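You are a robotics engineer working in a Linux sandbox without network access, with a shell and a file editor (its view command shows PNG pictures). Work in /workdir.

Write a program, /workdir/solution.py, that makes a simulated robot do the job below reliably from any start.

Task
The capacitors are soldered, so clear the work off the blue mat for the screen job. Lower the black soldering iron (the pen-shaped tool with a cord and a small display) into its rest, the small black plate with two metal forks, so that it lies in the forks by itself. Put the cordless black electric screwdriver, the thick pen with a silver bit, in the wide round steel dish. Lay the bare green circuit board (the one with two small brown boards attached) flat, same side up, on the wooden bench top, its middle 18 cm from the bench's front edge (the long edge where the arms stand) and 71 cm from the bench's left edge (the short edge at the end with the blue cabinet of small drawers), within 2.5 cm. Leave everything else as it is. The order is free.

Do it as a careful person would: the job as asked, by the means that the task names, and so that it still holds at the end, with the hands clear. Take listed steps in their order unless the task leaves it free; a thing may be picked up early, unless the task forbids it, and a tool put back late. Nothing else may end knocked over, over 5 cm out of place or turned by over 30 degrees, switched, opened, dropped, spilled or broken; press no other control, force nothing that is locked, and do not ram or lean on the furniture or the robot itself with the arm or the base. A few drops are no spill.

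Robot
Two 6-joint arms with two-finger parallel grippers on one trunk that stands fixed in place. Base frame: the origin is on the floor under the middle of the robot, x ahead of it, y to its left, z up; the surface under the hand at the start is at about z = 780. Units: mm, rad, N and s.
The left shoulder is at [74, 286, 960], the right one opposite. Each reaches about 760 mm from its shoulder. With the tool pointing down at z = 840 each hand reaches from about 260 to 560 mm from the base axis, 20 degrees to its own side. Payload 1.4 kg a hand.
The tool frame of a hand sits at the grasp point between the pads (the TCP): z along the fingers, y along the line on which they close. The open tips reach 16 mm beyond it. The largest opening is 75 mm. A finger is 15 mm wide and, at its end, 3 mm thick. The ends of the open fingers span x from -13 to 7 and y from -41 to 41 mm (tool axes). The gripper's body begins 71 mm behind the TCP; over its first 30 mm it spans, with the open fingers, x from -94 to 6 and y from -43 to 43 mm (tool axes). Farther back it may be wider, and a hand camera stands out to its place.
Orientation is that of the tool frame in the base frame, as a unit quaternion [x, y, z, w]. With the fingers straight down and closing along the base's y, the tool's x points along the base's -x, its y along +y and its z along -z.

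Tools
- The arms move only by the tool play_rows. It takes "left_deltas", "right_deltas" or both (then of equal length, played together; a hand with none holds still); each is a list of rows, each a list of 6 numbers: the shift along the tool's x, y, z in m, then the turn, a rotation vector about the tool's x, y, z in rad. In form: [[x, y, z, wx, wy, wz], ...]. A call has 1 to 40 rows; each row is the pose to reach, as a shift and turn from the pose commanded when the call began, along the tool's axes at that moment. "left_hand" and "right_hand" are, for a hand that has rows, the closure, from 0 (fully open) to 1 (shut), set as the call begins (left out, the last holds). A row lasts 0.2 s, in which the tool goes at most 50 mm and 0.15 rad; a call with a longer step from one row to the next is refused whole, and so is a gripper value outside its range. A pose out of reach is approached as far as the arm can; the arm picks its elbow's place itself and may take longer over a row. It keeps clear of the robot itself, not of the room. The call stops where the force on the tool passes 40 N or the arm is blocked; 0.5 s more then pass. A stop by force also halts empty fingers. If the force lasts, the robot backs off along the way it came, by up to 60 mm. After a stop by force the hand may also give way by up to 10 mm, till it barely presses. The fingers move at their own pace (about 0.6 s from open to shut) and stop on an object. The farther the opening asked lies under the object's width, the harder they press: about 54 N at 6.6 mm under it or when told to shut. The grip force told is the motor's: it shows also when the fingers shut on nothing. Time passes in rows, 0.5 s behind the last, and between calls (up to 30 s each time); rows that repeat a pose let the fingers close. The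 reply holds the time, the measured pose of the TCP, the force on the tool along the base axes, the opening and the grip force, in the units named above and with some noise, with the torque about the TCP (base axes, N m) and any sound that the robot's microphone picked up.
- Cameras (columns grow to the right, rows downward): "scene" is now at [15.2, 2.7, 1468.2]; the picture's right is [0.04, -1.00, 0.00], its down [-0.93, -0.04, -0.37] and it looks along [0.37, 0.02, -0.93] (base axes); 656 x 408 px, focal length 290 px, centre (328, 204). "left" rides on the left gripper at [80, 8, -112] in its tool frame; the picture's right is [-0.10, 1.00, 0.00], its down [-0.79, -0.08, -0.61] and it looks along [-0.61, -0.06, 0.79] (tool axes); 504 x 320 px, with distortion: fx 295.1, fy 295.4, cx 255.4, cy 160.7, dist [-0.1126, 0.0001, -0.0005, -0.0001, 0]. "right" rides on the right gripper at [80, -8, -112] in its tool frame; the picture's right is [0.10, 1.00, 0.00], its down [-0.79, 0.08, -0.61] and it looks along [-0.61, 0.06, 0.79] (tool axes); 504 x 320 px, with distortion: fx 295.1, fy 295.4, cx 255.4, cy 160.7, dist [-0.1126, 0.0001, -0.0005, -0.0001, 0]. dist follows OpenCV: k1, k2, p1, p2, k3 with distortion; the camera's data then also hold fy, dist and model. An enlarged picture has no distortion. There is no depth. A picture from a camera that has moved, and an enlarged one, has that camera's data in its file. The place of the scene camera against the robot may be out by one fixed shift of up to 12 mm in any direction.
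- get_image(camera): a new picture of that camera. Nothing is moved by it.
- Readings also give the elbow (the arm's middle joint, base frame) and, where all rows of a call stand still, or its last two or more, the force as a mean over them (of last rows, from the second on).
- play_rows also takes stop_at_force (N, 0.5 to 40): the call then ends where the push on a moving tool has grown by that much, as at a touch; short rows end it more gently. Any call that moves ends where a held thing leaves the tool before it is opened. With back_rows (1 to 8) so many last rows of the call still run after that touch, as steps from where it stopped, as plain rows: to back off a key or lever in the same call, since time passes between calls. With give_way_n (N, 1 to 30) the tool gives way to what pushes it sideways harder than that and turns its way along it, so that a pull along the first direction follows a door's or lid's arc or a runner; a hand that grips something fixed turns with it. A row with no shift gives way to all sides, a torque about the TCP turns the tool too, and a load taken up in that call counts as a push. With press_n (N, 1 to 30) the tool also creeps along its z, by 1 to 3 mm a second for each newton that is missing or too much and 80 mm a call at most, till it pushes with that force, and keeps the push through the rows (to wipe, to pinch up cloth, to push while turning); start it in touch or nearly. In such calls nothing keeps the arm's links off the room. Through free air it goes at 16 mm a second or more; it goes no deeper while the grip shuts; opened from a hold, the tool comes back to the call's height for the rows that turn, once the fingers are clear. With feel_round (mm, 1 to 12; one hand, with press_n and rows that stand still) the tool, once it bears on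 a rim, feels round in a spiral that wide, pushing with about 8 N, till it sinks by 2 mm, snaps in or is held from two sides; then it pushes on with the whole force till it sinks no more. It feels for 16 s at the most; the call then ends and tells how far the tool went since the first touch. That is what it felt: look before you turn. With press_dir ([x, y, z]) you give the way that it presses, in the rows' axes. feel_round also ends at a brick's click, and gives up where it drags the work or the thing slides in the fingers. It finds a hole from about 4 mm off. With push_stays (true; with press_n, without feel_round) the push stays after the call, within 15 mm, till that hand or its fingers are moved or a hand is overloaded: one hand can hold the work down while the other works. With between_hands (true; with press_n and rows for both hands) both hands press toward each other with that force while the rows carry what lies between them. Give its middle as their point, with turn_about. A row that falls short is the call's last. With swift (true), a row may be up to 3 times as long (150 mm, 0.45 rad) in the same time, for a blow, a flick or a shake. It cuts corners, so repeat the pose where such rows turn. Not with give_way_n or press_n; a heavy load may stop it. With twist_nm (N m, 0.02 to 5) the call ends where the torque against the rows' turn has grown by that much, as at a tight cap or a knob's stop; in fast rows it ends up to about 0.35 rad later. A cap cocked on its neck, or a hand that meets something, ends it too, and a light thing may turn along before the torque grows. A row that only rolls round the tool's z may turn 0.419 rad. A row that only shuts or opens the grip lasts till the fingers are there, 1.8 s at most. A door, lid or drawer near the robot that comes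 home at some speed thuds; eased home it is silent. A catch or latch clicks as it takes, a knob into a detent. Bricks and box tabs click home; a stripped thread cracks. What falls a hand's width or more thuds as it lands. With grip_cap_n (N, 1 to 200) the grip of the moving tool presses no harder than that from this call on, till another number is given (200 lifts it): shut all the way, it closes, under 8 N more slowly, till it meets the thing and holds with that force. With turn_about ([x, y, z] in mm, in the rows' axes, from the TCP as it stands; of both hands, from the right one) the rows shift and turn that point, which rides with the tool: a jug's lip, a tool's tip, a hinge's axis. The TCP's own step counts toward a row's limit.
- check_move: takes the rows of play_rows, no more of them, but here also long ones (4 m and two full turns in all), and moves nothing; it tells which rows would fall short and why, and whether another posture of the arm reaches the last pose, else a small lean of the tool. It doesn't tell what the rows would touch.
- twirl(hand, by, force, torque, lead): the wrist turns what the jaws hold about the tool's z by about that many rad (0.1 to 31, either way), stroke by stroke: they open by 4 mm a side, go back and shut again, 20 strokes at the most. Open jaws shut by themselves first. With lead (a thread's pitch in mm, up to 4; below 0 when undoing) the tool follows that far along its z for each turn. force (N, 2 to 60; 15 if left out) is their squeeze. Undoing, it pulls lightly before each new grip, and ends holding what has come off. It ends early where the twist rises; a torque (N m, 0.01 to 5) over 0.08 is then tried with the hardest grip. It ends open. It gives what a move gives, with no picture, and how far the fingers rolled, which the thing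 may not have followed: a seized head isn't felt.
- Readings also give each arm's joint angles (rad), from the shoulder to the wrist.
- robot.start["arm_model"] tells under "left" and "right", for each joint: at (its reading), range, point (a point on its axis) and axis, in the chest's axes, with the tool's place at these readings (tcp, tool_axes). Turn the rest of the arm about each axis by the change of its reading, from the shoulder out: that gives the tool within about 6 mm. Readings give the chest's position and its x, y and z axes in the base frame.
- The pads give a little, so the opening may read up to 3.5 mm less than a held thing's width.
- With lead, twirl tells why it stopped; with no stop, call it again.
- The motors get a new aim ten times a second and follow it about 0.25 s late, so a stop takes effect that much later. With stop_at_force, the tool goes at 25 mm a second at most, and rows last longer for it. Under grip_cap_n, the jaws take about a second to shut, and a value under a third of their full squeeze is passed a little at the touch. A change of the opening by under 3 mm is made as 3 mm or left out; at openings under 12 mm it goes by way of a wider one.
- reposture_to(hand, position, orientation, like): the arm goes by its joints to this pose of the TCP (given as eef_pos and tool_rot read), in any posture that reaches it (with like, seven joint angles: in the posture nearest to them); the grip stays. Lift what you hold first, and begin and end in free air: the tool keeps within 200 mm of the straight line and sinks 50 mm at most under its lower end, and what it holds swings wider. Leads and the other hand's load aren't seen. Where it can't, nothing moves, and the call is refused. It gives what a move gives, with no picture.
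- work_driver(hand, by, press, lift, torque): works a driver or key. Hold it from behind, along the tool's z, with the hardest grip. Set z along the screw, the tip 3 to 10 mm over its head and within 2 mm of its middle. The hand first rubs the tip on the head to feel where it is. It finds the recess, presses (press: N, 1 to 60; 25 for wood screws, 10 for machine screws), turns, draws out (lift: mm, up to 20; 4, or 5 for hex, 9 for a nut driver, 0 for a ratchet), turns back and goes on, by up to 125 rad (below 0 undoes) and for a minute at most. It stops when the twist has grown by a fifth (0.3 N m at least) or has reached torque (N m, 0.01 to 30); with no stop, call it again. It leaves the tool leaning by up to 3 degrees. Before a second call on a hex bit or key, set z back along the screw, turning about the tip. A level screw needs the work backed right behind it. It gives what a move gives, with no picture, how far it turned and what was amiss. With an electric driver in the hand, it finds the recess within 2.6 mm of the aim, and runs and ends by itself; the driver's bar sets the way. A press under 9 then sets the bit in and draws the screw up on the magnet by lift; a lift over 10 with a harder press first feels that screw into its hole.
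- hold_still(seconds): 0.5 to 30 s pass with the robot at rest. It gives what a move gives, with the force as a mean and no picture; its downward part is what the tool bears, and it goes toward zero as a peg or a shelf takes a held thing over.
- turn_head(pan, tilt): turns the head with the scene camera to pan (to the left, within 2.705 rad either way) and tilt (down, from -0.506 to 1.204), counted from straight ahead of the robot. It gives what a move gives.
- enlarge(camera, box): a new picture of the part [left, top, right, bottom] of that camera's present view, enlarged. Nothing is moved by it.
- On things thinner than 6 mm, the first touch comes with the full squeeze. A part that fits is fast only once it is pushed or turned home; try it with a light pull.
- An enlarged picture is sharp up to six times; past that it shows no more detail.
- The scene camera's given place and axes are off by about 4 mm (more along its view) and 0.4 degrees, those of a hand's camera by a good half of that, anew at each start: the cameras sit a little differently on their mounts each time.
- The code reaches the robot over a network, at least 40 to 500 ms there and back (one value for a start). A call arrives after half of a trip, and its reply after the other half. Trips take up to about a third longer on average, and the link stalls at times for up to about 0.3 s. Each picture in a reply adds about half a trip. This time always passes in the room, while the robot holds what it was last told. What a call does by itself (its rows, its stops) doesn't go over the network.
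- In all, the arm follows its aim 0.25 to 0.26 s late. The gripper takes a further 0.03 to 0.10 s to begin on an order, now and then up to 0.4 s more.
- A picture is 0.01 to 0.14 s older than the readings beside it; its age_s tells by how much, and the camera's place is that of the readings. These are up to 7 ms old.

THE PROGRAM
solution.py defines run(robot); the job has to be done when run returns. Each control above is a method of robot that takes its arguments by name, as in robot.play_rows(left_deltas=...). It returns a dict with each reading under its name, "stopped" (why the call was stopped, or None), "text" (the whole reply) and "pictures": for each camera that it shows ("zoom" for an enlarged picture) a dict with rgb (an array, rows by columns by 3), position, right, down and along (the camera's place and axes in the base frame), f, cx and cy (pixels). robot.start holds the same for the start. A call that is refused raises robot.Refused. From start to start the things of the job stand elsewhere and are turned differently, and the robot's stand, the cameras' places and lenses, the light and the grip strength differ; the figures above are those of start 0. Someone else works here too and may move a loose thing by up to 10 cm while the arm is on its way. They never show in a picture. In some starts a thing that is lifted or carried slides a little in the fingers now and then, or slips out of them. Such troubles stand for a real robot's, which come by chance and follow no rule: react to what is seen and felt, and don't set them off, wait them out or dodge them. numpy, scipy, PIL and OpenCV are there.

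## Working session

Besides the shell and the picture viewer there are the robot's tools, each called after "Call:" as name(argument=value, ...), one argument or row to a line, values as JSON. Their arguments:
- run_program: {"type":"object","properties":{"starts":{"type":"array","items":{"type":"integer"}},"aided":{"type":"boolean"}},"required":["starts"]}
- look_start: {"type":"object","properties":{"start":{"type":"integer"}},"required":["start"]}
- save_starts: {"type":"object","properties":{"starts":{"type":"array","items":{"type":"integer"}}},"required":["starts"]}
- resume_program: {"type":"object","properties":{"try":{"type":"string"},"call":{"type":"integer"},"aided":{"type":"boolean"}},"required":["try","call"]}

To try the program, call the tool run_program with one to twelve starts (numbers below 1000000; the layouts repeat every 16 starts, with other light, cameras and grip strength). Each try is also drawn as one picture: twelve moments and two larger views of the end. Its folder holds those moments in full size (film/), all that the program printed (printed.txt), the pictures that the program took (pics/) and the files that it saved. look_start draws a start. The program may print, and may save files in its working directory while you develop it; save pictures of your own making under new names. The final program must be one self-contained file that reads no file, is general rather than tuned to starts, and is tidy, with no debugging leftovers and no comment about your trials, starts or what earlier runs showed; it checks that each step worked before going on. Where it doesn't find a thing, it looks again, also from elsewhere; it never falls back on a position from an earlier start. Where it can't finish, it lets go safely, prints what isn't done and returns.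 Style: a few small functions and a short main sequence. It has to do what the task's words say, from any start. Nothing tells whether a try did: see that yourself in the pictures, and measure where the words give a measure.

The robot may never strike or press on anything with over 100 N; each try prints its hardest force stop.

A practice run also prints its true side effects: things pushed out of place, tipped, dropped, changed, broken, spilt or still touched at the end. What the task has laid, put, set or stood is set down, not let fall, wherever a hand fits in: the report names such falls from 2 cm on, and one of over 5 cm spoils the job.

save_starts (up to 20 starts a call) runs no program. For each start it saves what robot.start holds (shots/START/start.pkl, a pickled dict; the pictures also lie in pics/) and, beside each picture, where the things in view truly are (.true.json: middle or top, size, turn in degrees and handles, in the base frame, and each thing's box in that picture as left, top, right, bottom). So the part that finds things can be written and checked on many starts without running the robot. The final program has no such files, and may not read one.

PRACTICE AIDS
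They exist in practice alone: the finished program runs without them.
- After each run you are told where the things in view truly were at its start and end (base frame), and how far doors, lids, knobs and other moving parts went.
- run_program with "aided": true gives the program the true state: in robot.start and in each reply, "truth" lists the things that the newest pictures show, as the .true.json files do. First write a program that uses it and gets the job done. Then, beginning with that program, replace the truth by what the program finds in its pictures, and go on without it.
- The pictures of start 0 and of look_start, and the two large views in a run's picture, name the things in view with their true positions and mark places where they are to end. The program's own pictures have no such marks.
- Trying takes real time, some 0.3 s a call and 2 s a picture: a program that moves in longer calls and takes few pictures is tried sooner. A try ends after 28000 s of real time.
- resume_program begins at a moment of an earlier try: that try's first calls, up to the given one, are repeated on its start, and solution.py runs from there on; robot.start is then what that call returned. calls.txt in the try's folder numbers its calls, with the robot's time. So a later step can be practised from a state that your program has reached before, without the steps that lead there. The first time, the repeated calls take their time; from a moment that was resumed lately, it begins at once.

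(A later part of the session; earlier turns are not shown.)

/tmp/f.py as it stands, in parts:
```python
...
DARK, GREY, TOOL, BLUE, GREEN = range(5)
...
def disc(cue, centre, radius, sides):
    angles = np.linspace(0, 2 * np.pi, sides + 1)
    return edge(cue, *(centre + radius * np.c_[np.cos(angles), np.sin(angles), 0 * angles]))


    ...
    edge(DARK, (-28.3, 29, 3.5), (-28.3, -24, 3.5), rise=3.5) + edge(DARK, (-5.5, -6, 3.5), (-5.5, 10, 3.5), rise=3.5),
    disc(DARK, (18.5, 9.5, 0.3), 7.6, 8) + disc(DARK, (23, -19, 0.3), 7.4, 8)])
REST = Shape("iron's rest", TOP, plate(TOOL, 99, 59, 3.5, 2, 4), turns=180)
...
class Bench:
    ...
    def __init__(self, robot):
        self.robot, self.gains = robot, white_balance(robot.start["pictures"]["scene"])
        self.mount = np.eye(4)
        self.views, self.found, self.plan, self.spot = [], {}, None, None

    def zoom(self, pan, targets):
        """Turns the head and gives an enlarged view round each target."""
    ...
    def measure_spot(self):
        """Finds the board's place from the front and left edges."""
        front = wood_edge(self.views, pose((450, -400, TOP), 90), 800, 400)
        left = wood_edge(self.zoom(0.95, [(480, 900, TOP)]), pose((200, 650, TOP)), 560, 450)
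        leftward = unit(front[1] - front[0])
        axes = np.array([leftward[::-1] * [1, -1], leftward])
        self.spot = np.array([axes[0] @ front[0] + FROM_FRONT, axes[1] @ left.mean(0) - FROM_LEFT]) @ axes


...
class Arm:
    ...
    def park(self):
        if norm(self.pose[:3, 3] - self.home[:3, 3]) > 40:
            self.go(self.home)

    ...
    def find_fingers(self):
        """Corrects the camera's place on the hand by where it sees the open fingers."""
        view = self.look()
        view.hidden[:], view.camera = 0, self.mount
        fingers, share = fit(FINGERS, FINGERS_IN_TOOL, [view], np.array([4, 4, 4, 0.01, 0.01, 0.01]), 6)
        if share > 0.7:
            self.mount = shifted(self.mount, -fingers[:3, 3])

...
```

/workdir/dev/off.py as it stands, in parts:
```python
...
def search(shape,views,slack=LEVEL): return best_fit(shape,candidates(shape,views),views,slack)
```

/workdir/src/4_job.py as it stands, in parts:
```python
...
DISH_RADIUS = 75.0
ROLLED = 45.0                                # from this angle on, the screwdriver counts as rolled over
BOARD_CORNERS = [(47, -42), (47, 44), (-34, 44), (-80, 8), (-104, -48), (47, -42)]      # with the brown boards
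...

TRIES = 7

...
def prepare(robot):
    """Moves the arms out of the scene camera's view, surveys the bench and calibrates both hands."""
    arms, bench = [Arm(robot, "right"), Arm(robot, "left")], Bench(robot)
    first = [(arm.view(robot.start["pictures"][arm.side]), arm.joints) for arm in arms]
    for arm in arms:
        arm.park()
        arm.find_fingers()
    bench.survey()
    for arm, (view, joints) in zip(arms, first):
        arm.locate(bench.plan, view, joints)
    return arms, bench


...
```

Call:
run_program(
  starts=[41,42,43,44,45,46],
  aided=true,
)

```text
start 41: the program ran to its end; ended at 640 s after 394 calls; force stops 0; side effects: none; picture: runs/016_start41/film.png
truly, at the start (base frame, mm): soldering iron middle [519.0, -50.0, 797.0], turned -89.0 degrees; soldering iron cradle top [410.0, -170.0, 806.0], turned -90.0 degrees; electric screwdriver middle [552.0, -74.0, 790.0], turned -135.0 degrees; steel parts dish middle [282.0, 16.0, 801.0], turned -95.0 degrees; green circuit board middle [560.0, 87.0, 789.0], turned -55.0 degrees; workbench front strip top [305.0, 50.0, 780.0], turned -90.0 degrees; soldering iron rest middle [410.0, -170.0, 802.0], turned -90.0 degrees; brown power board middle [491.0, 115.0, 792.0], turned to -0.0 degrees (shut -12.0, open 35.0); four-wire ribbon middle [508.0, 121.0, 788.0], turned to 0.0 degrees (shut -35.0, open 5.0); brown headphone board middle [520.0, 152.0, 786.0], turned to 0.0 degrees (shut -30.0, open 30.0); wire nippers middle [582.0, -105.0, 786.0], turned -90.0 degrees; nippers handle middle [598.0, -141.0, 788.0], turned to -0.0 degrees (shut 0.0, open 21.0); tester key middle [495.0, 316.0, 807.0], slid to -0.0 (shut 0.0, open 2.0); narrow sorting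 mat middle [610.0, -226.0, 782.0], turned -90.0 degrees; volume wheel middle [591.0, 108.0, 790.0], turned to -0.0 degrees (shut 0.0, open 240.0); tester spring contact middle [476.0, 365.0, 790.0], slid to -0.0 (shut 0.0, open 2.0)
truly, at the end (base frame, mm): soldering iron middle [411.0, -143.0, 812.0], turned -91.0 degrees; soldering iron cradle top [410.0, -170.0, 806.0], turned -90.0 degrees; electric screwdriver middle [312.0, 30.0, 821.0], turned -132.0 degrees; steel parts dish middle [283.0, 16.0, 801.0], turned -94.0 degrees; green circuit board middle [365.0, 194.0, 787.0], turned -55.0 degrees; workbench front strip top [305.0, 50.0, 780.0], turned -90.0 degrees; old 10 F capacitor c9 middle [273.0, 247.0, 789.0], turned -49.0 degrees; old 100 F capacitor c10 middle [307.0, 253.0, 785.0], turned -83.0 degrees; old 100 F capacitor c11 middle [310.0, 246.0, 785.0], turned -85.0 degrees; old 100 F capacitor c8 middle [290.0, 229.0, 792.0], turned -49.0 degrees; brown headphone board middle [332.0, 260.0, 784.0], turned to 13.5 degrees (shut -30.0, open 30.0); brown power board middle [296.0, 222.0, 790.0], turned to -0.0 degrees (shut -12.0, open 35.0); old 33 F capacitor c7 middle [300.0, 217.0, 790.0], turned -49.0 degrees; four-wire ribbon middle [317.0, 229.0, 786.0], turned to -9.5 degrees (shut -35.0, open 5.0); solder wire dispenser middle [476.0, 494.0, 788.0], turned -87.0 degrees; iron temperature key middle [410.0, -218.0, 817.0], slid to -0.0 (shut 0.0, open 1.0)
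truly, parts that move: brown power board turns from -12 (shut) to 35 (open) degrees: -0 at the start, -0 to -0 on the way, -0 at the end; four-wire ribbon turns from -35 (shut) to 5 (open) degrees: 0 at the start, -9.5 to 0 on the way, -9.5 at the end; brown headphone board turns from -30 (shut) to 30 (open) degrees: 0 at the start, -1.5 to 13.5 on the way, 13.5 at the end; nippers handle turns from 0 (shut) to 21 (open) degrees: -0 at the start, -0 to -0 on the way, -0 at the end; tester key slides from 0 (shut) to 2 (open) mm: -0 at the start, -0 to -0 on the way, -0 at the end; volume wheel turns from 0 (shut) to 240 (open) degrees: -0 at the start, -0 to -0 on the way, 0 at the end; tester spring contact slides from 0 (shut) to 2 (open) mm: -0 at the start, -0 to -0 on the way, -0 at the end; handheld battery drawer slides from 0 (shut) to 58 (open) mm: 0.1 at the start, 0.1 to 0.1 on the way, 0.1 at the end

start 42: the program ran to its end; ended at 869 s after 511 calls; force stops 0; side effects: none; picture: runs/016_start42/film.png
truly, at the start (base frame, mm): soldering iron middle [519.0, -50.0, 797.0], turned -89.0 degrees; soldering iron cradle top [410.0, -170.0, 806.0], turned -90.0 degrees; electric screwdriver middle [552.0, -74.0, 790.0], turned -135.0 degrees; steel parts dish middle [263.0, -50.0, 801.0], turned -173.0 degrees; green circuit board middle [560.0, 87.0, 789.0], turned -55.0 degrees; workbench front strip top [305.0, 50.0, 780.0], turned -90.0 degrees; soldering iron rest middle [410.0, -170.0, 802.0], turned -90.0 degrees; brown power board middle [491.0, 115.0, 792.0], turned to -0.0 degrees (shut -12.0, open 35.0); four-wire ribbon middle [508.0, 121.0, 788.0], turned to 0.0 degrees (shut -35.0, open 5.0); brown headphone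 board middle [520.0, 152.0, 786.0], turned to 0.0 degrees (shut -30.0, open 30.0); wire nippers middle [582.0, -105.0, 786.0], turned -90.0 degrees; nippers handle middle [598.0, -141.0, 788.0], turned to -0.0 degrees (shut 0.0, open 21.0); tester key middle [495.0, 316.0, 807.0], slid to -0.0 (shut 0.0, open 2.0); narrow sorting mat middle [610.0, -226.0, 782.0], turned -90.0 degrees; volume wheel middle [591.0, 108.0, 790.0], turned to -0.0 degrees (shut 0.0, open 240.0); tester spring contact middle [476.0, 365.0, 790.0], slid to -0.0 (shut 0.0, open 2.0)
truly, at the end (base frame, mm): soldering iron middle [411.0, -140.0, 812.0], turned -91.0 degrees; soldering iron cradle top [410.0, -170.0, 806.0], turned -90.0 degrees; electric screwdriver middle [280.0, -21.0, 821.0], turned -125.0 degrees; steel parts dish middle [264.0, -50.0, 801.0], turned -172.0 degrees; green circuit board middle [366.0, 186.0, 787.0], turned -55.0 degrees; workbench front strip top [305.0, 50.0, 780.0], turned -90.0 degrees; old 10 F capacitor c9 middle [275.0, 240.0, 789.0], turned -50.0 degrees; old 100 F capacitor c10 middle [305.0, 247.0, 785.0], turned -88.0 degrees; old 100 F capacitor c11 middle [307.0, 240.0, 785.0], turned -85.0 degrees; brown headphone board middle [330.0, 252.0, 784.0], turned to 4.8 degrees (shut -30.0, open 30.0); old 100 F capacitor c8 middle [291.0, 221.0, 792.0], turned -50.0 degrees; brown power board middle [298.0, 215.0, 790.0], turned to -0.8 degrees (shut -12.0, open 35.0); four-wire ribbon middle [317.0, 221.0, 786.0], turned to -4.7 degrees (shut -35.0, open 5.0); old 33 F capacitor c7 middle [301.0, 210.0, 790.0], turned -50.0 degrees; solder wire dispenser middle [476.0, 494.0, 788.0], turned -87.0 degrees; tweezers leg middle [463.0, 692.0,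 783.0], turned to -0.0 degrees (shut 0.0, open 4.0)
truly, parts that move: brown power board turns from -12 (shut) to 35 (open) degrees: -0 at the start, -0.8 to -0 on the way, -0.8 at the end; four-wire ribbon turns from -35 (shut) to 5 (open) degrees: 0 at the start, -4.8 to 0.7 on the way, -4.7 at the end; brown headphone board turns from -30 (shut) to 30 (open) degrees: 0 at the start, -4.8 to 4.8 on the way, 4.8 at the end; nippers handle turns from 0 (shut) to 21 (open) degrees: -0 at the start, -0 to -0 on the way, -0 at the end; tester key slides from 0 (shut) to 2 (open) mm: -0 at the start, -0 to -0 on the way, -0 at the end; volume wheel turns from 0 (shut) to 240 (open) degrees: -0 at the start, -0 to -0 on the way, 0 at the end; tester spring contact slides from 0 (shut) to 2 (open) mm: -0 at the start, -0 to -0 on the way, -0 at the end; handheld battery drawer slides from 0 (shut) to 58 (open) mm: 0.1 at the start, 0.1 to 0.1 on the way, 0.1 at the end

start 43: the program ran to its end; ended at 764 s after 510 calls; force stops 0; side effects: none; picture: runs/016_start43/film.png
truly, at the start (base frame, mm): soldering iron middle [519.0, 0.0, 797.0], turned -89.0 degrees; soldering iron cradle top [410.0, -120.0, 806.0], turned -90.0 degrees; electric screwdriver middle [552.0, -24.0, 790.0], turned -135.0 degrees; steel parts dish middle [265.0, 4.0, 801.0], turned 65.0 degrees; green circuit board middle [560.0, 137.0, 789.0], turned -55.0 degrees; workbench front strip top [305.0, 100.0, 780.0], turned -90.0 degrees; soldering iron rest middle [410.0, -120.0, 802.0], turned -90.0 degrees; brown power board middle [491.0, 165.0, 792.0], turned to -0.0 degrees (shut -12.0, open 35.0); four-wire ribbon middle [508.0, 171.0, 788.0], turned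 to 0.0 degrees (shut -35.0, open 5.0); wire nippers middle [582.0, -55.0, 786.0], turned -90.0 degrees; brown headphone board middle [520.0, 202.0, 786.0], turned to 0.0 degrees (shut -30.0, open 30.0); nippers handle middle [598.0, -91.0, 788.0], turned to -0.0 degrees (shut 0.0, open 21.0); narrow sorting mat middle [610.0, -176.0, 782.0], turned -90.0 degrees; handheld battery drawer middle [540.0, -382.0, 788.0], slid to 0.1 (shut 0.0, open 58.0); volume wheel middle [591.0, 158.0, 790.0], turned to -0.0 degrees (shut 0.0, open 240.0); tester key middle [495.0, 366.0, 807.0], slid to -0.0 (shut 0.0, open 2.0)
truly, at the end (base frame, mm): soldering iron middle [412.0, -88.0, 812.0], turned -90.0 degrees; soldering iron cradle top [410.0, -120.0, 806.0], turned -90.0 degrees; electric screwdriver middle [280.0, 27.0, 821.0], turned -121.0 degrees; steel parts dish middle [266.0, 4.0, 801.0], turned 67.0 degrees; green circuit board middle [363.0, 241.0, 787.0], turned -54.0 degrees; workbench front strip top [305.0, 100.0, 780.0], turned -90.0 degrees; old 10 F capacitor c9 middle [272.0, 294.0, 789.0], turned -50.0 degrees; old 100 F capacitor c10 middle [296.0, 301.0, 785.0], turned -67.0 degrees; old 100 F capacitor c11 middle [299.0, 294.0, 785.0], turned -73.0 degrees; old 100 F capacitor c8 middle [288.0, 275.0, 792.0], turned -50.0 degrees; brown headphone board middle [321.0, 306.0, 784.0], turned to -1.8 degrees (shut -30.0, open 30.0); brown power board middle [295.0, 269.0, 790.0], turned to -1.3 degrees (shut -12.0, open 35.0); old 33 F capacitor c7 middle [298.0, 264.0, 790.0], turned -50.0 degrees; four-wire ribbon middle [311.0, 275.0, 786.0], turned to 1.6 degrees (shut -35.0, open 5.0); solder wire dispenser middle [476.0, 544.0, 788.0], turned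 -87.0 degrees; old 100 F capacitor c5 middle [374.0, 252.0, 786.0], turned -57.0 degrees
truly, parts that move: brown power board turns from -12 (shut) to 35 (open) degrees: -0 at the start, -1.4 to -0 on the way, -1.3 at the end; four-wire ribbon turns from -35 (shut) to 5 (open) degrees: 0 at the start, -0.1 to 3.5 on the way, 1.6 at the end; brown headphone board turns from -30 (shut) to 30 (open) degrees: 0 at the start, -4.1 to 0 on the way, -1.8 at the end; nippers handle turns from 0 (shut) to 21 (open) degrees: -0 at the start, -0 to -0 on the way, -0 at the end; handheld battery drawer slides from 0 (shut) to 58 (open) mm: 0.1 at the start, 0 to 0.1 on the way, 0 at the end; volume wheel turns from 0 (shut) to 240 (open) degrees: -0 at the start, -0 to -0 on the way, 0 at the end; tester key slides from 0 (shut) to 2 (open) mm: -0 at the start, -0 to -0 on the way, -0 at the end; tester spring contact slides from 0 (shut) to 2 (open) mm: -0 at the start, -0 to -0 on the way, -0 at the end
Could not lay the circuit board on the bench yet: the move was stopped (stopped in row 4 (left hand): the held thing left the tool; the commanded pose is now the measured one).
Could not lower the soldering iron into its rest yet: the move was stopped (stopped in row 6 (right hand): the held thing left the tool; the commanded pose is now the measured one).
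Could not leave the screwdriver the right way up yet: it is not where it was seen.
Could not leave the screwdriver the right way up yet: it is not where it was seen.

start 44: the program ran to its end; ended at 623 s after 391 calls; force stops 0; side effects: none; picture: runs/016_start44/film.png
truly, at the start (base frame, mm): soldering iron middle [519.0, -50.0, 797.0], turned -89.0 degrees; soldering iron cradle top [410.0, -170.0, 806.0], turned -90.0 degrees; electric screwdriver middle [552.0, -74.0, 790.0], turned -135.0 degrees; steel parts dish middle [253.0, -68.0, 801.0], turned 151.0 degrees; green circuit board middle [560.0, 87.0, 789.0], turned -55.0 degrees; workbench front strip top [305.0, 50.0, 780.0], turned -90.0 degrees; soldering iron rest middle [410.0, -170.0, 802.0], turned -90.0 degrees; brown power board middle [491.0, 115.0, 792.0], turned to -0.0 degrees (shut -12.0, open 35.0); four-wire ribbon middle [508.0, 121.0, 788.0], turned to 0.0 degrees (shut -35.0, open 5.0); brown headphone board middle [520.0, 152.0, 786.0], turned to 0.0 degrees (shut -30.0, open 30.0); wire nippers middle [582.0, -105.0, 786.0], turned -90.0 degrees; nippers handle middle [598.0, -141.0, 788.0], turned to -0.0 degrees (shut 0.0, open 21.0); tester key middle [495.0, 316.0, 807.0], slid to -0.0 (shut 0.0, open 2.0); narrow sorting mat middle [610.0, -226.0, 782.0], turned -90.0 degrees; volume wheel middle [591.0, 108.0, 790.0], turned to -0.0 degrees (shut 0.0, open 240.0); tester spring contact middle [476.0, 365.0, 790.0], slid to -0.0 (shut 0.0, open 2.0)
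truly, at the end (base frame, mm): soldering iron middle [411.0, -147.0, 812.0], turned -90.0 degrees; soldering iron cradle top [410.0, -170.0, 806.0], turned -90.0 degrees; electric screwdriver middle [274.0, -40.0, 822.0], turned -127.0 degrees; steel parts dish middle [253.0, -67.0, 801.0], turned 151.0 degrees; green circuit board middle [368.0, 191.0, 787.0], turned -55.0 degrees; workbench front strip top [305.0, 50.0, 780.0], turned -90.0 degrees; old 10 F capacitor c9 middle [276.0, 244.0, 789.0], turned -49.0 degrees; old 100 F capacitor c10 middle [308.0, 250.0, 785.0], turned -84.0 degrees; old 100 F capacitor c11 middle [311.0, 243.0, 785.0], turned -85.0 degrees; brown headphone board middle [332.0, 257.0, 784.0], turned to 11.5 degrees (shut -30.0, open 30.0); old 100 F capacitor c8 middle [293.0, 225.0, 792.0], turned -49.0 degrees; brown power board middle [299.0, 219.0, 790.0], turned to 0.3 degrees (shut -12.0, open 35.0); old 33 F capacitor c7 middle [303.0, 214.0, 790.0], turned -49.0 degrees; solder wire dispenser middle [476.0, 494.0, 788.0], turned -87.0 degrees; four-wire ribbon middle [319.0, 226.0, 786.0], turned to -6.0 degrees (shut -35.0, open 5.0); iron temperature key middle [411.0, -222.0, 817.0], slid to -0.0 (shut 0.0, open 1.0)
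truly, parts that move: brown power board turns from -12 (shut) to 35 (open) degrees: -0 at the start, -0 to 0.3 on the way, 0.3 at the end; four-wire ribbon turns from -35 (shut) to 5 (open) degrees: 0 at the start, -6 to 0 on the way, -6 at the end; brown headphone board turns from -30 (shut) to 30 (open) degrees: 0 at the start, 0 to 11.5 on the way, 11.5 at the end; nippers handle turns from 0 (shut) to 21 (open) degrees: -0 at the start, -0 to -0 on the way, -0 at the end; tester key slides from 0 (shut) to 2 (open) mm: -0 at the start, -0 to -0 on the way, -0 at the end; volume wheel turns from 0 (shut) to 240 (open) degrees: -0 at the start, -0 to -0 on the way, 0 at the end; tester spring contact slides from 0 (shut) to 2 (open) mm: -0 at the start, -0 to -0 on the way, -0 at the end; handheld battery drawer slides from 0 (shut) to 58 (open) mm: 0.1 at the start, 0.1 to 0.1 on the way, 0.1 at the end

start 45: the program ran to its end; ended at 753 s after 434 calls; force stops 0; side effects: driver tipped; picture: runs/016_start45/film.png
truly, at the start (base frame, mm): soldering iron middle [519.0, -100.0, 797.0], turned -89.0 degrees; soldering iron cradle top [410.0, -220.0, 806.0], turned -90.0 degrees; electric screwdriver middle [552.0, -124.0, 790.0], turned -135.0 degrees; steel parts dish middle [260.0, -73.0, 801.0], turned -20.0 degrees; green circuit board middle [560.0, 37.0, 789.0], turned -55.0 degrees; workbench front strip top [305.0, 0.0, 780.0], turned -90.0 degrees; soldering iron rest middle [410.0, -220.0, 802.0], turned -90.0 degrees; brown power board middle [491.0, 65.0, 792.0], turned to -0.0 degrees (shut -12.0, open 35.0); four-wire ribbon middle [508.0, 71.0, 788.0], turned to 0.0 degrees (shut -35.0, open 5.0); brown headphone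 board middle [520.0, 102.0, 786.0], turned to 0.0 degrees (shut -30.0, open 30.0); wire nippers middle [582.0, -155.0, 786.0], turned -90.0 degrees; nippers handle middle [598.0, -191.0, 788.0], turned to -0.0 degrees (shut 0.0, open 21.0); narrow sorting mat middle [610.0, -276.0, 782.0], turned -90.0 degrees; tester key middle [495.0, 266.0, 807.0], slid to -0.0 (shut 0.0, open 2.0); volume wheel middle [591.0, 58.0, 790.0], turned to -0.0 degrees (shut 0.0, open 240.0); handheld battery drawer middle [540.0, -482.0, 788.0], slid to 0.1 (shut 0.0, open 58.0)
truly, at the end (base frame, mm): soldering iron middle [409.0, -194.0, 812.0], turned -90.0 degrees; soldering iron cradle top [410.0, -220.0, 806.0], turned -90.0 degrees; electric screwdriver middle [276.0, -48.0, 821.0], turned -134.0 degrees; steel parts dish middle [264.0, -71.0, 801.0], turned -16.0 degrees; green circuit board middle [362.0, 141.0, 787.0], turned -49.0 degrees; workbench front strip top [305.0, 0.0, 780.0], turned -90.0 degrees; solder wire dispenser middle [476.0, 444.0, 788.0], turned -87.0 degrees; old 10 F capacitor c9 middle [264.0, 183.0, 789.0], turned -42.0 degrees; old 100 F capacitor c10 middle [287.0, 192.0, 783.0], turned -63.0 degrees; brown headphone board middle [311.0, 201.0, 784.0], turned to -0.6 degrees (shut -30.0, open 30.0); tweezers leg middle [463.0, 642.0, 783.0], turned to -0.0 degrees (shut 0.0, open 4.0); old 100 F capacitor c11 middle [290.0, 186.0, 783.0], turned -62.0 degrees; case screw middle [486.0, -410.0, 782.0], turned 180.0 degrees; tweezers middle [468.0, 631.0, 783.0], turned -86.0 degrees; old 100 F capacitor c8 middle [283.0, 166.0, 792.0], turned -42.0 degrees; brown power board middle [290.0, 161.0, 790.0], turned to 1.7 degrees (shut -12.0, open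 35.0)
truly, parts that move: brown power board turns from -12 (shut) to 35 (open) degrees: -0 at the start, -0.1 to 2 on the way, 1.7 at the end; four-wire ribbon turns from -35 (shut) to 5 (open) degrees: 0 at the start, -0.8 to 4.4 on the way, 4.4 at the end; brown headphone board turns from -30 (shut) to 30 (open) degrees: 0 at the start, -1.1 to 0.1 on the way, -0.6 at the end; nippers handle turns from 0 (shut) to 21 (open) degrees: -0 at the start, -0 to -0 on the way, -0 at the end; tester key slides from 0 (shut) to 2 (open) mm: -0 at the start, -0 to -0 on the way, -0 at the end; volume wheel turns from 0 (shut) to 240 (open) degrees: -0 at the start, -0 to -0 on the way, 0 at the end; handheld battery drawer slides from 0 (shut) to 58 (open) mm: 0.1 at the start, 0 to 0.1 on the way, 0 at the end; tester spring contact slides from 0 (shut) to 2 (open) mm: -0 at the start, -0 to -0 on the way, -0 at the end
Could not lay the circuit board on the bench yet: the move was stopped (stopped in row 9 (right hand): the held thing left the tool; the commanded pose is now the measured one).
Could not lay the circuit board on the bench yet: the move was stopped (stopped in row 5 (left hand): the held thing left the tool; the commanded pose is now the measured one).
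Could not lower the soldering iron into its rest yet: the move was stopped (stopped in row 6 (right hand): the held thing left the tool; the commanded pose is now the measured one).

start 46: the program ran to its end; ended at 588 s after 353 calls; force stops 0; side effects: none; picture: runs/016_start46/film.png
truly, at the start (base frame, mm): soldering iron middle [519.0, -50.0, 797.0], turned -89.0 degrees; soldering iron cradle top [410.0, -170.0, 806.0], turned -90.0 degrees; electric screwdriver middle [552.0, -74.0, 790.0], turned -135.0 degrees; steel parts dish middle [263.0, 2.0, 801.0], turned 89.0 degrees; green circuit board middle [560.0, 87.0, 789.0], turned -55.0 degrees; workbench front strip top [305.0, 50.0, 780.0], turned -90.0 degrees; soldering iron rest middle [410.0, -170.0, 802.0], turned -90.0 degrees; brown power board middle [491.0, 115.0, 792.0], turned to -0.0 degrees (shut -12.0, open 35.0); four-wire ribbon middle [508.0, 121.0, 788.0], turned to 0.0 degrees (shut -35.0, open 5.0); brown headphone board middle [520.0, 152.0, 786.0], turned to 0.0 degrees (shut -30.0, open 30.0); wire nippers middle [582.0, -105.0, 786.0], turned -90.0 degrees; nippers handle middle [598.0, -141.0, 788.0], turned to -0.0 degrees (shut 0.0, open 21.0); tester key middle [495.0, 316.0, 807.0], slid to -0.0 (shut 0.0, open 2.0); narrow sorting mat middle [610.0, -226.0, 782.0], turned -90.0 degrees; volume wheel middle [591.0, 108.0, 790.0], turned to -0.0 degrees (shut 0.0, open 240.0); tester spring contact middle [476.0, 365.0, 790.0], slid to -0.0 (shut 0.0, open 2.0)
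truly, at the end (base frame, mm): soldering iron middle [411.0, -142.0, 812.0], turned -90.0 degrees; soldering iron cradle top [410.0, -170.0, 806.0], turned -90.0 degrees; electric screwdriver middle [292.0, 13.0, 821.0], turned -137.0 degrees; steel parts dish middle [263.0, 2.0, 801.0], turned 89.0 degrees; green circuit board middle [368.0, 188.0, 787.0], turned -55.0 degrees; workbench front strip top [305.0, 50.0, 780.0], turned -90.0 degrees; old 10 F capacitor c9 middle [276.0, 242.0, 789.0], turned -49.0 degrees; old 100 F capacitor c10 middle [304.0, 247.0, 785.0], turned -81.0 degrees; old 100 F capacitor c11 middle [307.0, 240.0, 785.0], turned -81.0 degrees; brown headphone board middle [328.0, 255.0, 784.0], turned to 7.5 degrees (shut -30.0, open 30.0); old 100 F capacitor c8 middle [293.0, 223.0, 792.0], turned -49.0 degrees; brown power board middle [299.0, 217.0, 790.0], turned to 0.0 degrees (shut -12.0, open 35.0); solder wire dispenser middle [476.0, 494.0, 788.0], turned -87.0 degrees; four-wire ribbon middle [317.0, 223.0, 786.0], turned to -1.7 degrees (shut -35.0, open 5.0); old 33 F capacitor c7 middle [302.0, 211.0, 790.0], turned -49.0 degrees; tweezers leg middle [463.0, 692.0, 783.0], turned to -0.0 degrees (shut 0.0, open 4.0)
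truly, parts that move: brown power board turns from -12 (shut) to 35 (open) degrees: -0 at the start, -0 to -0 on the way, 0 at the end; four-wire ribbon turns from -35 (shut) to 5 (open) degrees: 0 at the start, -1.9 to 0 on the way, -1.7 at the end; brown headphone board turns from -30 (shut) to 30 (open) degrees: 0 at the start, 0 to 7.8 on the way, 7.5 at the end; nippers handle turns from 0 (shut) to 21 (open) degrees: -0 at the start, -0 to -0 on the way, -0 at the end; tester key slides from 0 (shut) to 2 (open) mm: -0 at the start, -0 to -0 on the way, -0 at the end; volume wheel turns from 0 (shut) to 240 (open) degrees: -0 at the start, -0 to -0 on the way, 0 at the end; tester spring contact slides from 0 (shut) to 2 (open) mm: -0 at the start, -0 to -0 on the way, -0 at the end; handheld battery drawer slides from 0 (shut) to 58 (open) mm: 0.1 at the start, 0.1 to 0.1 on the way, 0.1 at the end
```

```bash
cd /workdir && python3 dev/sum.py runs/016_* | cut -c1-260; for r in runs/016_*; do echo $r $(grep -a PLAN $r/log.txt) $(grep -aoP "'electric screwdriver': \(\[[^\]]*\], [-\d.]+, \d+" $r/log.txt | awk '{print $NF}' | uniq | tr '\n' ' '); done
```

```text
016_start41 
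  [lay] 17 L0.36/0/22/0>-55 fit.87 0/22/0 fit.90 dn-0.6 hand[-0,2,-0,-0,0,0].95 put0.01 
  [lower] 64 R0.36/180/22/0>-89 fit.67 180/22/0 fit.93 dn-0.9 hand[0,0,-1,0,-1,-0].35 holder.89 put1.44 
  [put] 110 R0.36/180/16/0>-134 fit.56 180/16/0 fit.59 dn1.1 hand[1,0,-2,0,-2,-0].88 holder.00 put1.04 roll0/10.53 
  [leave] roll0/10.53 x x x x fit.66 fit.68 dn-0.9 roll-65/13.71 
  [leave] roll-65/13.71 fit.69 fit.73 dn-0.0 roll-105/1.40 
  [leave] roll-105/1.40 fit.74 fit.71 dn0.0 roll-50/0.21 
  [leave] roll-50/0.21 fit.73 fit.60 dn-0.2 roll-65/0.36 
  [leave] roll-65/0.36 fit.75 fit.70 dn-0.4 roll-60/0.49 
  [leave] roll-60/0.49 fit.74 fit.64 dn-0.3 roll0/12.35 roll0/12.35
016_start42 nomatch0.20 
  [lay] 17 L0.36/0/22/0>-55 fit.87 0/19/0 fit.87 dn-0.8 hand[-0,-0,-3,-0,0,-0].95 put-1.27 
  [lower] 67 R0.36/180/25/0>-90 fit.68 180/13/-8 fit.74 dn-1.2 hand[-0,-0,0,0,-1,-0].23 holder.81 put-0.79 
  [put] 114 R0.36/180/19/0>-134 fit.56 x x 122 R0.36/180/22/0>-119 fit.57 dn1.1 hand[0,0,-0,0,-1,-0].73 holder.82 put0.97 roll0/11.52 
  [leave] roll0/11.52 fit.51 fit.64 dn0.2 roll-50/16.11 
  [leave] roll-50/16.11 fit.52 fit.61 dn0.3 roll-100/0.55 
  [leave] roll-100/0.55 fit.60 fit.60 dn0.1 roll-95/0.67 
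  [leave] roll-95/0.67 fit.61 fit.56 dn-0.1 roll-180/0.00 
  [leave] roll-180/0.00 fit.64 fit.45 dn-0.1 roll-10/0.05 
  [leave] roll-10/0.05 fit.52 fit.55 dn-0.7 roll-70/0.47 
  [leave] roll-70/0.47 fit.50 fit.57 dn0.7 roll-180/0.00 
  [leave] roll-180/0.00 fit.57 fit.60 dn-1.0 roll-180/0.00 
  [leave] roll-180/0.00 fit.54 fit.67 dn0.6 roll-20/16.93 roll-20/16.93
016_start43 
  [lay] 17 L0.36/0/16/0>-55 fit.93 0/19/0 fit.93 dn0.5 TROUBLE(slip) 
  [lay] 54 L0.36/0/19/0>-55 fit.84 0/19/0 fit.95 dn0.5 hand[-0,2,-1,-0,0,0].95 put0.84 
  [lower] 100 R0.36/180/16/-8>-90 fit.90 180/34/0 fit.92 dn-1.5 TROUBLE(slip) 
  [lower] 138 R0.36/180/10/-8>-90 fit.96 180/28/0 fit.96 dn0.8 hand[-1,0,1,-0,0,-0].71 holder.87 put3.33 
  [put] x x 187 R0.36/180/22/0>-119 fit.54 x x 195 R0.36/180/25/0>-120 fit.60 dn0.5 hand[0,-0,-0,0,-1,-0].72 holder.92 put1.41 roll0/10.15 
  [leave] roll0/10.15 fit.52 fit.61 dn0.8 roll-65/12.31 
  [leave] roll-65/12.31 fit.52 fit.65 dn-0.7 roll-100/1.53 
  [leave] roll-100/1.53 fit.51 fit.61 dn-0.6 roll-25/0.00 
  [leave] roll-25/0.00 fit.52 fit.57 dn1.1 roll-75/0.21 
  [leave] roll-75/0.21 fit.40 TROUBLE(it is not where it was seen) roll-80/0.27 
  [leave] roll-80/0.27 fit.43 fit.18 TROUBLE(it is not where it was seen) roll-70/0.11 
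  [leave] roll-70/0.11 fit.43 fit.60 dn1.0 roll-75/0.25 
  [leave] roll-75/0.25 fit.54 fit.72 dn0.4 roll0/10.70 roll0/10.70
016_start44 
  [lay] 17 L0.36/0/25/0>-55 fit.84 0/22/0 fit.80 dn-0.6 hand[-0,2,-1,-0,0,0].93 put-1.27 
  [lower] 64 R0.36/180/10/-8>-90 fit.78 180/28/0 fit.92 dn-0.7 hand[0,0,-2,0,-1,-0].85 holder.78 put0.36 
  [put] x x 113 R0.36/180/19/0>-119 fit.59 x x 121 R0.36/180/19/0>-120 fit.63 dn1.1 hand[-0,0,0,-0,0,-0].41 holder.76 put3.07 roll0/10.41 
  [leave] roll0/10.41 fit.63 fit.65 dn-0.9 roll-65/14.51 
  [leave] roll-65/14.51 fit.66 fit.77 dn-0.1 roll-180/0.00 
  [leave] roll-180/0.00 fit.64 fit.61 dn-0.2 roll-180/0.00 
  [leave] roll-180/0.00 fit.67 fit.70 dn-0.3 roll-80/0.05 
  [leave] roll-80/0.05 fit.67 fit.60 dn0.7 roll-15/0.33 
  [leave] roll-15/0.33 fit.64 fit.60 dn-0.3 roll0/11.99 roll0/11.99
016_start45 
  [lay] 17 R0.36/0/34/0>-55 fit.92 0/34/0 nomatch0.36 fit.86 dn0.1 TROUBLE(slip) 
  [lay] 55 L0.36/0/10/0>-51 fit.95 0/10/0 fit.96 dn0.2 TROUBLE(slip) 
  [lay] 90 L0.36/0/10/0>-49 fit.88 0/10/0 fit.91 dn0.4 hand[-0,0,-1,1,0,-0].95 put0.14 
  [lower] 137 R0.36/180/13/0>-89 fit.88 180/16/0 fit.95 dn0.6 TROUBLE(slip) 
  [lower] 173 R0.36/180/10/0>-89 fit.91 180/10/0 fit.00 dn1.1 hand[-1,0,1,0,-1,-0].95 holder.00 put-1.12 
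  [put] 222 R0.36/180/13/0>-134 fit.63 180/16/0 fit.63 dn2.1 hand[-0,0,-0,0,-0,-0].93 holder.00 !!255out of reach, approached as far as the arm can: ro put0.31 !!259out of reach, approached as far as the arm can: ro roll0/12.48 
  [leave] roll0/12.48 x x fit.65 fit.47 dn0.5 roll-70/0.36 
  [leave] roll-70/0.36 x x fit.75 fit.55 dn-1.0 roll-115/0.11 
  [leave] roll-115/0.11 x x x x fit.77 fit.89 dn-0.8 roll-20/0.35 
  [leave] roll-20/0.35 fit.66 fit.87 dn0.7 roll-35/15.66 roll-35/15.66
016_start46 
  [lay] 17 L0.36/0/25/0>-55 fit.87 0/25/0 fit.88 dn-1.5 hand[-0,1,-1,-0,0,0].91 put-0.53 
  [lower] 64 R0.36/180/22/0>-90 fit.85 180/25/0 fit.94 dn-1.5 hand[1,0,-2,0,-1,-0].72 holder.81 put2.00 
  [put] 112 R0.36/180/16/0>-134 fit.58 180/16/0 fit.66 dn2.6 hand[-0,0,-0,0,0,0].92 holder.97 put2.42 roll0/10.39 
  [leave] roll0/10.39 fit.59 fit.62 dn0.2 roll-60/0.39 
  [leave] roll-60/0.39 fit.62 fit.63 dn-1.0 roll-90/0.52 
  [leave] roll-90/0.52 fit.63 fit.64 dn1.0 roll-55/0.13 
  [leave] roll-55/0.13 fit.69 fit.54 dn-0.8 roll-65/14.17 
  [leave] roll-65/14.17 fit.68 fit.70 dn0.1 roll5/9.18 roll5/9.18
runs/016_start41 156 PLAN [-70, -70] 0 2 12 72 61 129 119 164 168 109 119 51 61 17 12
runs/016_start42 161 PLAN [-70, -70] 0 4 13 12 71 48 115 116 165 166 113 122 55 122 52 122 52 91 23 58 21 31
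runs/016_start43 234 PLAN [-70, -70] 0 1 12 67 59 129 118 165 168 114 120 52 62 15 12
runs/016_start44 161 PLAN [-70, -70, -50] 0 1 13 71 61 132 167 108 118 50 60 19 13
runs/016_start45 270 PLAN [70, 70] 0 9 13 123 111 113 165 118 48 47 30 40
runs/016_start46 161 PLAN [70, 70] 0 1 13 68 31 98 89 24 31 44 57 13
```

```bash
cd /workdir && python3 - <<'EOF'
import glob,re,numpy as np
np.set_printoptions(precision=1,suppress=True)
R=[]
for r in sorted(glob.glob('runs/01[3-6]_*')):
    t=open(r+'/log.txt').read()
    b=re.findall(r"'green circuit board': \(\[([^\]]*)\]",t)
    if not b: continue
    f=lambda s:np.array([float(x) for x in re.findall(r'-?[\d.]+',s)])
    b0,b1=f(b[0]),f(b[-1]); off=b0[:2]-[560,37]
    spot=f(re.search(r'spot \[([^\]]*)\]',t)[1]); fr=f(re.search(r'spot \[[^\]]*\] \[([^\]]*)\]',t)[1])
    fb=re.findall(r'find circuit board \[([^\]]*)\]',t)
    mat=f(re.search(r'mat \[([^\]]*)\]',t)[1])
    row=np.r_[spot-off-[355,140], f(fb[0])[:2]-b0[:2], f(fb[-1])[:2]-b1[:2], b1[:2]-off-[355,140], mat[:2]-off-[622,4]]
    R.append(row); print('%-12s'%r[5:],'spot',row[:2],'board0',row[2:4],'board1',row[4:6],'final',row[6:8],'mat',row[8:])
print(np.median(R,0),np.std(R,0))
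EOF
```

```text
013_start10  spot [ 2.6 -7.3] board0 [-4.3 -5. ] board1 [-4.4 -5.3] final [10. -2.] mat [ 1.5 -5.4]
013_start13  spot [13.8 -6.2] board0 [ 6.1 -4.2] board1 [ 5.9 -4.3] final [ 7. -6.] mat [11.4 -3.3]
013_start2   spot [11.8 -0.4] board0 [5.1 0.8] board1 [ 4.1 -1. ] final [12.  2.] mat [ 9.9 -4.8]
013_start4   spot [10.1 -6. ] board0 [ 3.7 -4.8] board1 [ 3.6 -5.7] final [7. 2.] mat [ 5.6 -9.8]
013_start5   spot [ 10.2 -11.2] board0 [  2.2 -10.9] board1 [ 2.9 -9.8] final [8. 0.] mat [ -2.5 -12.3]
013_start8   spot [2. 7.] board0 [-3.6  4.4] board1 [-4.4  3.1] final [9. 1.] mat [-1.6 -0.8]
014_start11  spot [ 7.9 -1.6] board0 [ 0.9 -3.4] board1 [ 0.8 -3.9] final [4. 8.] mat [ 4.2 -8.5]
014_start12  spot [-9.6 -9.9] board0 [-16.1   0.6] board1 [-15.4   0.4] final [  9. -10.] mat [-12.9  -0.6]
014_start14  spot [11.8  1. ] board0 [4.5 1.8] board1 [5.  2.7] final [6. 2.] mat [ 4.1 -1.4]
014_start15  spot [11.7  3.5] board0 [4.4 4.7] board1 [4.3 4.8] final [ 7. -7.] mat [2.1 2. ]
014_start16  spot [10.  10.8] board0 [2.9 7.1] board1 [3.3 7.8] final [9. 4.] mat [4.6 8.3]
014_start17  spot [-6.8  5.7] board0 [-10.5   2.8] board1 [-10.4   2.7] final [6. 4.] mat [-13.9   1.1]
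014_start22  spot [-15.5 -16.6] board0 [-14.   -7.6] board1 [-12.8  -5.7] final [ -1. -14.] mat [-8.1 -8.5]
014_start3   spot [-7.4 -6.2] board0 [-12.9  -1.6] board1 [-13.2  -2.9] final [6. 2.] mat [-9.5 -6.9]
014_start7   spot [ 8.  25.9] board0 [10.3 14.5] board1 [ 5.3 16.3] final [ 0. 14.] mat [17.2 24.1]
014_start9   spot [-0.1  9.1] board0 [-5.9 10.2] board1 [-5.9  9.6] final [8. 3.] mat [-3.   5.5]
015_start28  spot [10.1  0.4] board0 [2.8 2.6] board1 [3.3 2.9] final [11. -3.] mat [5.7 1.8]
015_start32  spot [-5.7 -9.9] board0 [-11.1  -3.4] board1 [-11.6  -4.1] final [9. 1.] mat [-5.2 -1. ]
015_start33  spot [4.8 7.8] board0 [-1.5 13.9] board1 [-2.2 12.7] final [ 7. -3.] mat [ 0.3 11. ]
015_start35  spot [-0.1 -1.4] board0 [-6.   0.9] board1 [-6.9 -0.6] final [9. 2.] mat [-9.1  4.4]
015_start38  spot [-3.5  4.2] board0 [-1.4 -1.1] board1 [-1.  1.] final [ 0. -6.] mat [-1.5 -7.3]
015_start7   spot [4.  3.9] board0 [-2.7 12.9] board1 [-2.9 11.7] final [10. -8.] mat [-0.5 11.9]
016_start41  spot [16.  -0.6] board0 [8.5 0.5] board1 [ 8.2 -0.1] final [10.  4.] mat [5.8 1.1]
016_start42  spot [-2.   3.9] board0 [-8.3  8.3] board1 [-8.4  8.5] final [11. -4.] mat [-12.6   5.8]
016_start43  spot [1.2 8.8] board0 [-5.7 12.3] board1 [-5.4 11.8] final [8. 1.] mat [-4.3  6.9]
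016_start44  spot [13.1 -9.5] board0 [ 5.  -4.7] board1 [ 5.1 -5.3] final [13.  1.] mat [ 3.3 -5.1]
016_start45  spot [-2.   8.1] board0 [-8.1  8.6] board1 [-8.7  7.7] final [7. 1.] mat [-9.   6.4]
016_start46  spot [ 4.8 -6.1] board0 [-1.6 -4.8] board1 [-2.1 -4.8] final [13. -2.] mat [ 6.2 -5. ]
[ 4.4  0.  -1.6  0.9 -2.2  0.7  8.   1.  -0.1 -0.7] [7.9 8.7 7.  6.8 6.7 6.7 3.5 5.5 7.6 7.8]
```

```bash
cd /workdir && python3 - <<'EOF'
p='src/4_job.py'; s=open(p).read()
s=s.replace('ROLLED = 45.0 ','ROLLED = 30.0 ').replace('TRIES = 7','TRIES = 9')
s=s.replace('''    for arm in arms:
        arm.park()
        arm.find_fingers()
''','''    for arm in arms:
        with contextlib.suppress(Trouble):
            arm.park()
        arm.find_fingers()
''')
open(p,'w').write(s)
p='src/2_plan.py'; s=open(p).read()
s=s.replace('''        self.mount = np.eye(4)
''','''        self.mount, self.pans_left = np.eye(4), itertools.cycle((0.95, 0.75, 1.15))
''')
s=s.replace('self.zoom(0.95, [','self.zoom(next(self.pans_left), [')
s=s.replace('"""Finds the board\'s place from the front and left edges."""','"""Finds the board\'s place from the front and left edges; each call looks at the left one from another side."""')
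open(p,'w').write(s)
p='src/1_see.py'; s=open(p).read()
s=s.replace('''disc(DARK, (23, -19, 0.3), 7.4, 8)])''','''disc(DARK, (23, -19, 0.3), 7.4, 8)], enough=0.5)''')
open(p,'w').write(s)
EOF
python3 dev/final.py /tmp/f.py; awk 'length>120{print FILENAME":"FNR": "length}' /tmp/f.py | wc -l; awk 'length>120{print FNR": "$0}' /tmp/f.py
```

```text
1027 lines; longest 164
25
181:     corners = [(-length / 2, -width / 2, z), (length / 2, -width / 2, z), (length / 2, width / 2, z), (-length / 2, width / 2, z)]
220:     + edge(GREEN, (-3, -40, 0), (20, -40, 0)) + edge(GREEN, (47, -19, 0), (47, -9, 0)) + edge(GREEN, (47, 6, 0), (47, 30, 0)),
227:     edge(DARK, (60, -45, 6), (46, -13, 6), (44, -5, 6), (41.2, 15, 6), (37.5, 15.8, 6), (37.5, 15.5, -4), (37.5, 5.7, -14.7), (37.5, -11, -27), spacing=2),
228:     edge(DARK, (-37.5, -11, -27), (-37.5, 5.7, -14.7), (-37.5, 15.5, -4), (-37.5, 15.8, 6), (-41.2, 15, 6), (-44, -5, 6), (-46, -13, 6), (-60, -45, 6), spacing=2)])
254:     """The pose near the guess that best fits the views and helpers, and the share of the outline that the views bear out."""
270:             change -= np.linalg.solve(weighted @ effect.T + np.diag(slack ** -2.0), weighted @ miss + change / slack ** 2)
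278:     return max((fit(shape, guess, *args, **options) for guess in guesses), key=lambda found: found[1], default=(None, 0))
320:     """By how much the screwdriver has rolled, from where its grey keys show; a quarter turn if they have rolled out of sight."""
326:     greyer = gaussian_filter1d((np.median(hue, axis=0) - hue)[(-23 < along) & (along < 1)].mean(0) * facing, 2, mode="wrap")
374:             scores = cv2.matchTemplate(cv2.copyMakeBorder(pattern, *[reach] * 4, cv2.BORDER_CONSTANT), shown, cv2.TM_CCORR)
377:             matches.append((scores.max(), twisted(view.camera, np.array([0.4 * x, 0.4 * y, 0, lean * y, -lean * x, 0]))))
420:     inside = wood.any(1) & known[np.arange(len(xs)), (ys // 2 + 3).astype(int).clip(0, known.shape[1] - 1)] & (ys < reach - 8)
422:     on_line = max((np.abs(ys - y - slope * (xs - x)) < 3 for x, y in zip(xs, ys) for slope in np.arange(-0.2, 0.2, 0.01)),
444:         pictures = [self.robot.enlarge(camera="scene", box=[int(v) for v in (*corner, *(corner + part))])["pictures"]["zoom"]
505:         self.at, self.range, self.pivots, self.axes = (np.array(model[key])[JOINTS] for key in ("at", "range", "point", "axis"))
651:         tip = [(7.5, -1, 17.5), (7.5, 5.5, 17), (7.5, 10, -13), (-5, -1, 17), (-15, -1, 7), (-40, -1, -28), (-40, -1, -70)]
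674:             gain = self.doubt @ effect.T @ inverse(effect @ self.doubt @ effect.T + np.diag([0.5] * 3 + [0.003] * 3) ** 2)
696:     gaps = [norm(np.atleast_2d(points)[:, :2] - bench.find(holder)[:2, 3], axis=1).min() - (DISH_RADIUS if holder is DISH else 60)
711:     cv2.fillConvexPoly(free, (board_rim(frame @ np.diag([1.15, 1.15, 1, 1]))[:, :2] - bench.spot + 150)[:, ::-1].astype(np.int32), 1)
725:     rest = max((bench.find(REST) @ pose(yaw=turn) for turn in (0, 180)), key=lambda turned: turned[:3, 0] @ frame[:3, 0])
731:     """The screwdriver, which is longer than the dish is wide, with its rear end on the bottom and its front on the rim."""
784:     """One piece of work.  The fingertips go to one of the `spots` in the thing's frame, open to `opening` and close across `width`."""
833:     if not (arm.reaches(hand, margin) and arm.reaches(lifted(hand, 60), margin / 2) and arm.reaches(backed(hand, 70), 0)):
903:         require(share > 0.33 and norm(holder[:3, 3] - bench.find(job.holder)[:3, 3]) < 8, f"the {job.holder.name} has been moved")
960:     """The arm, its grip, and the first and last roll of the longest stroke toward this turn about the screwdriver's axis."""
```

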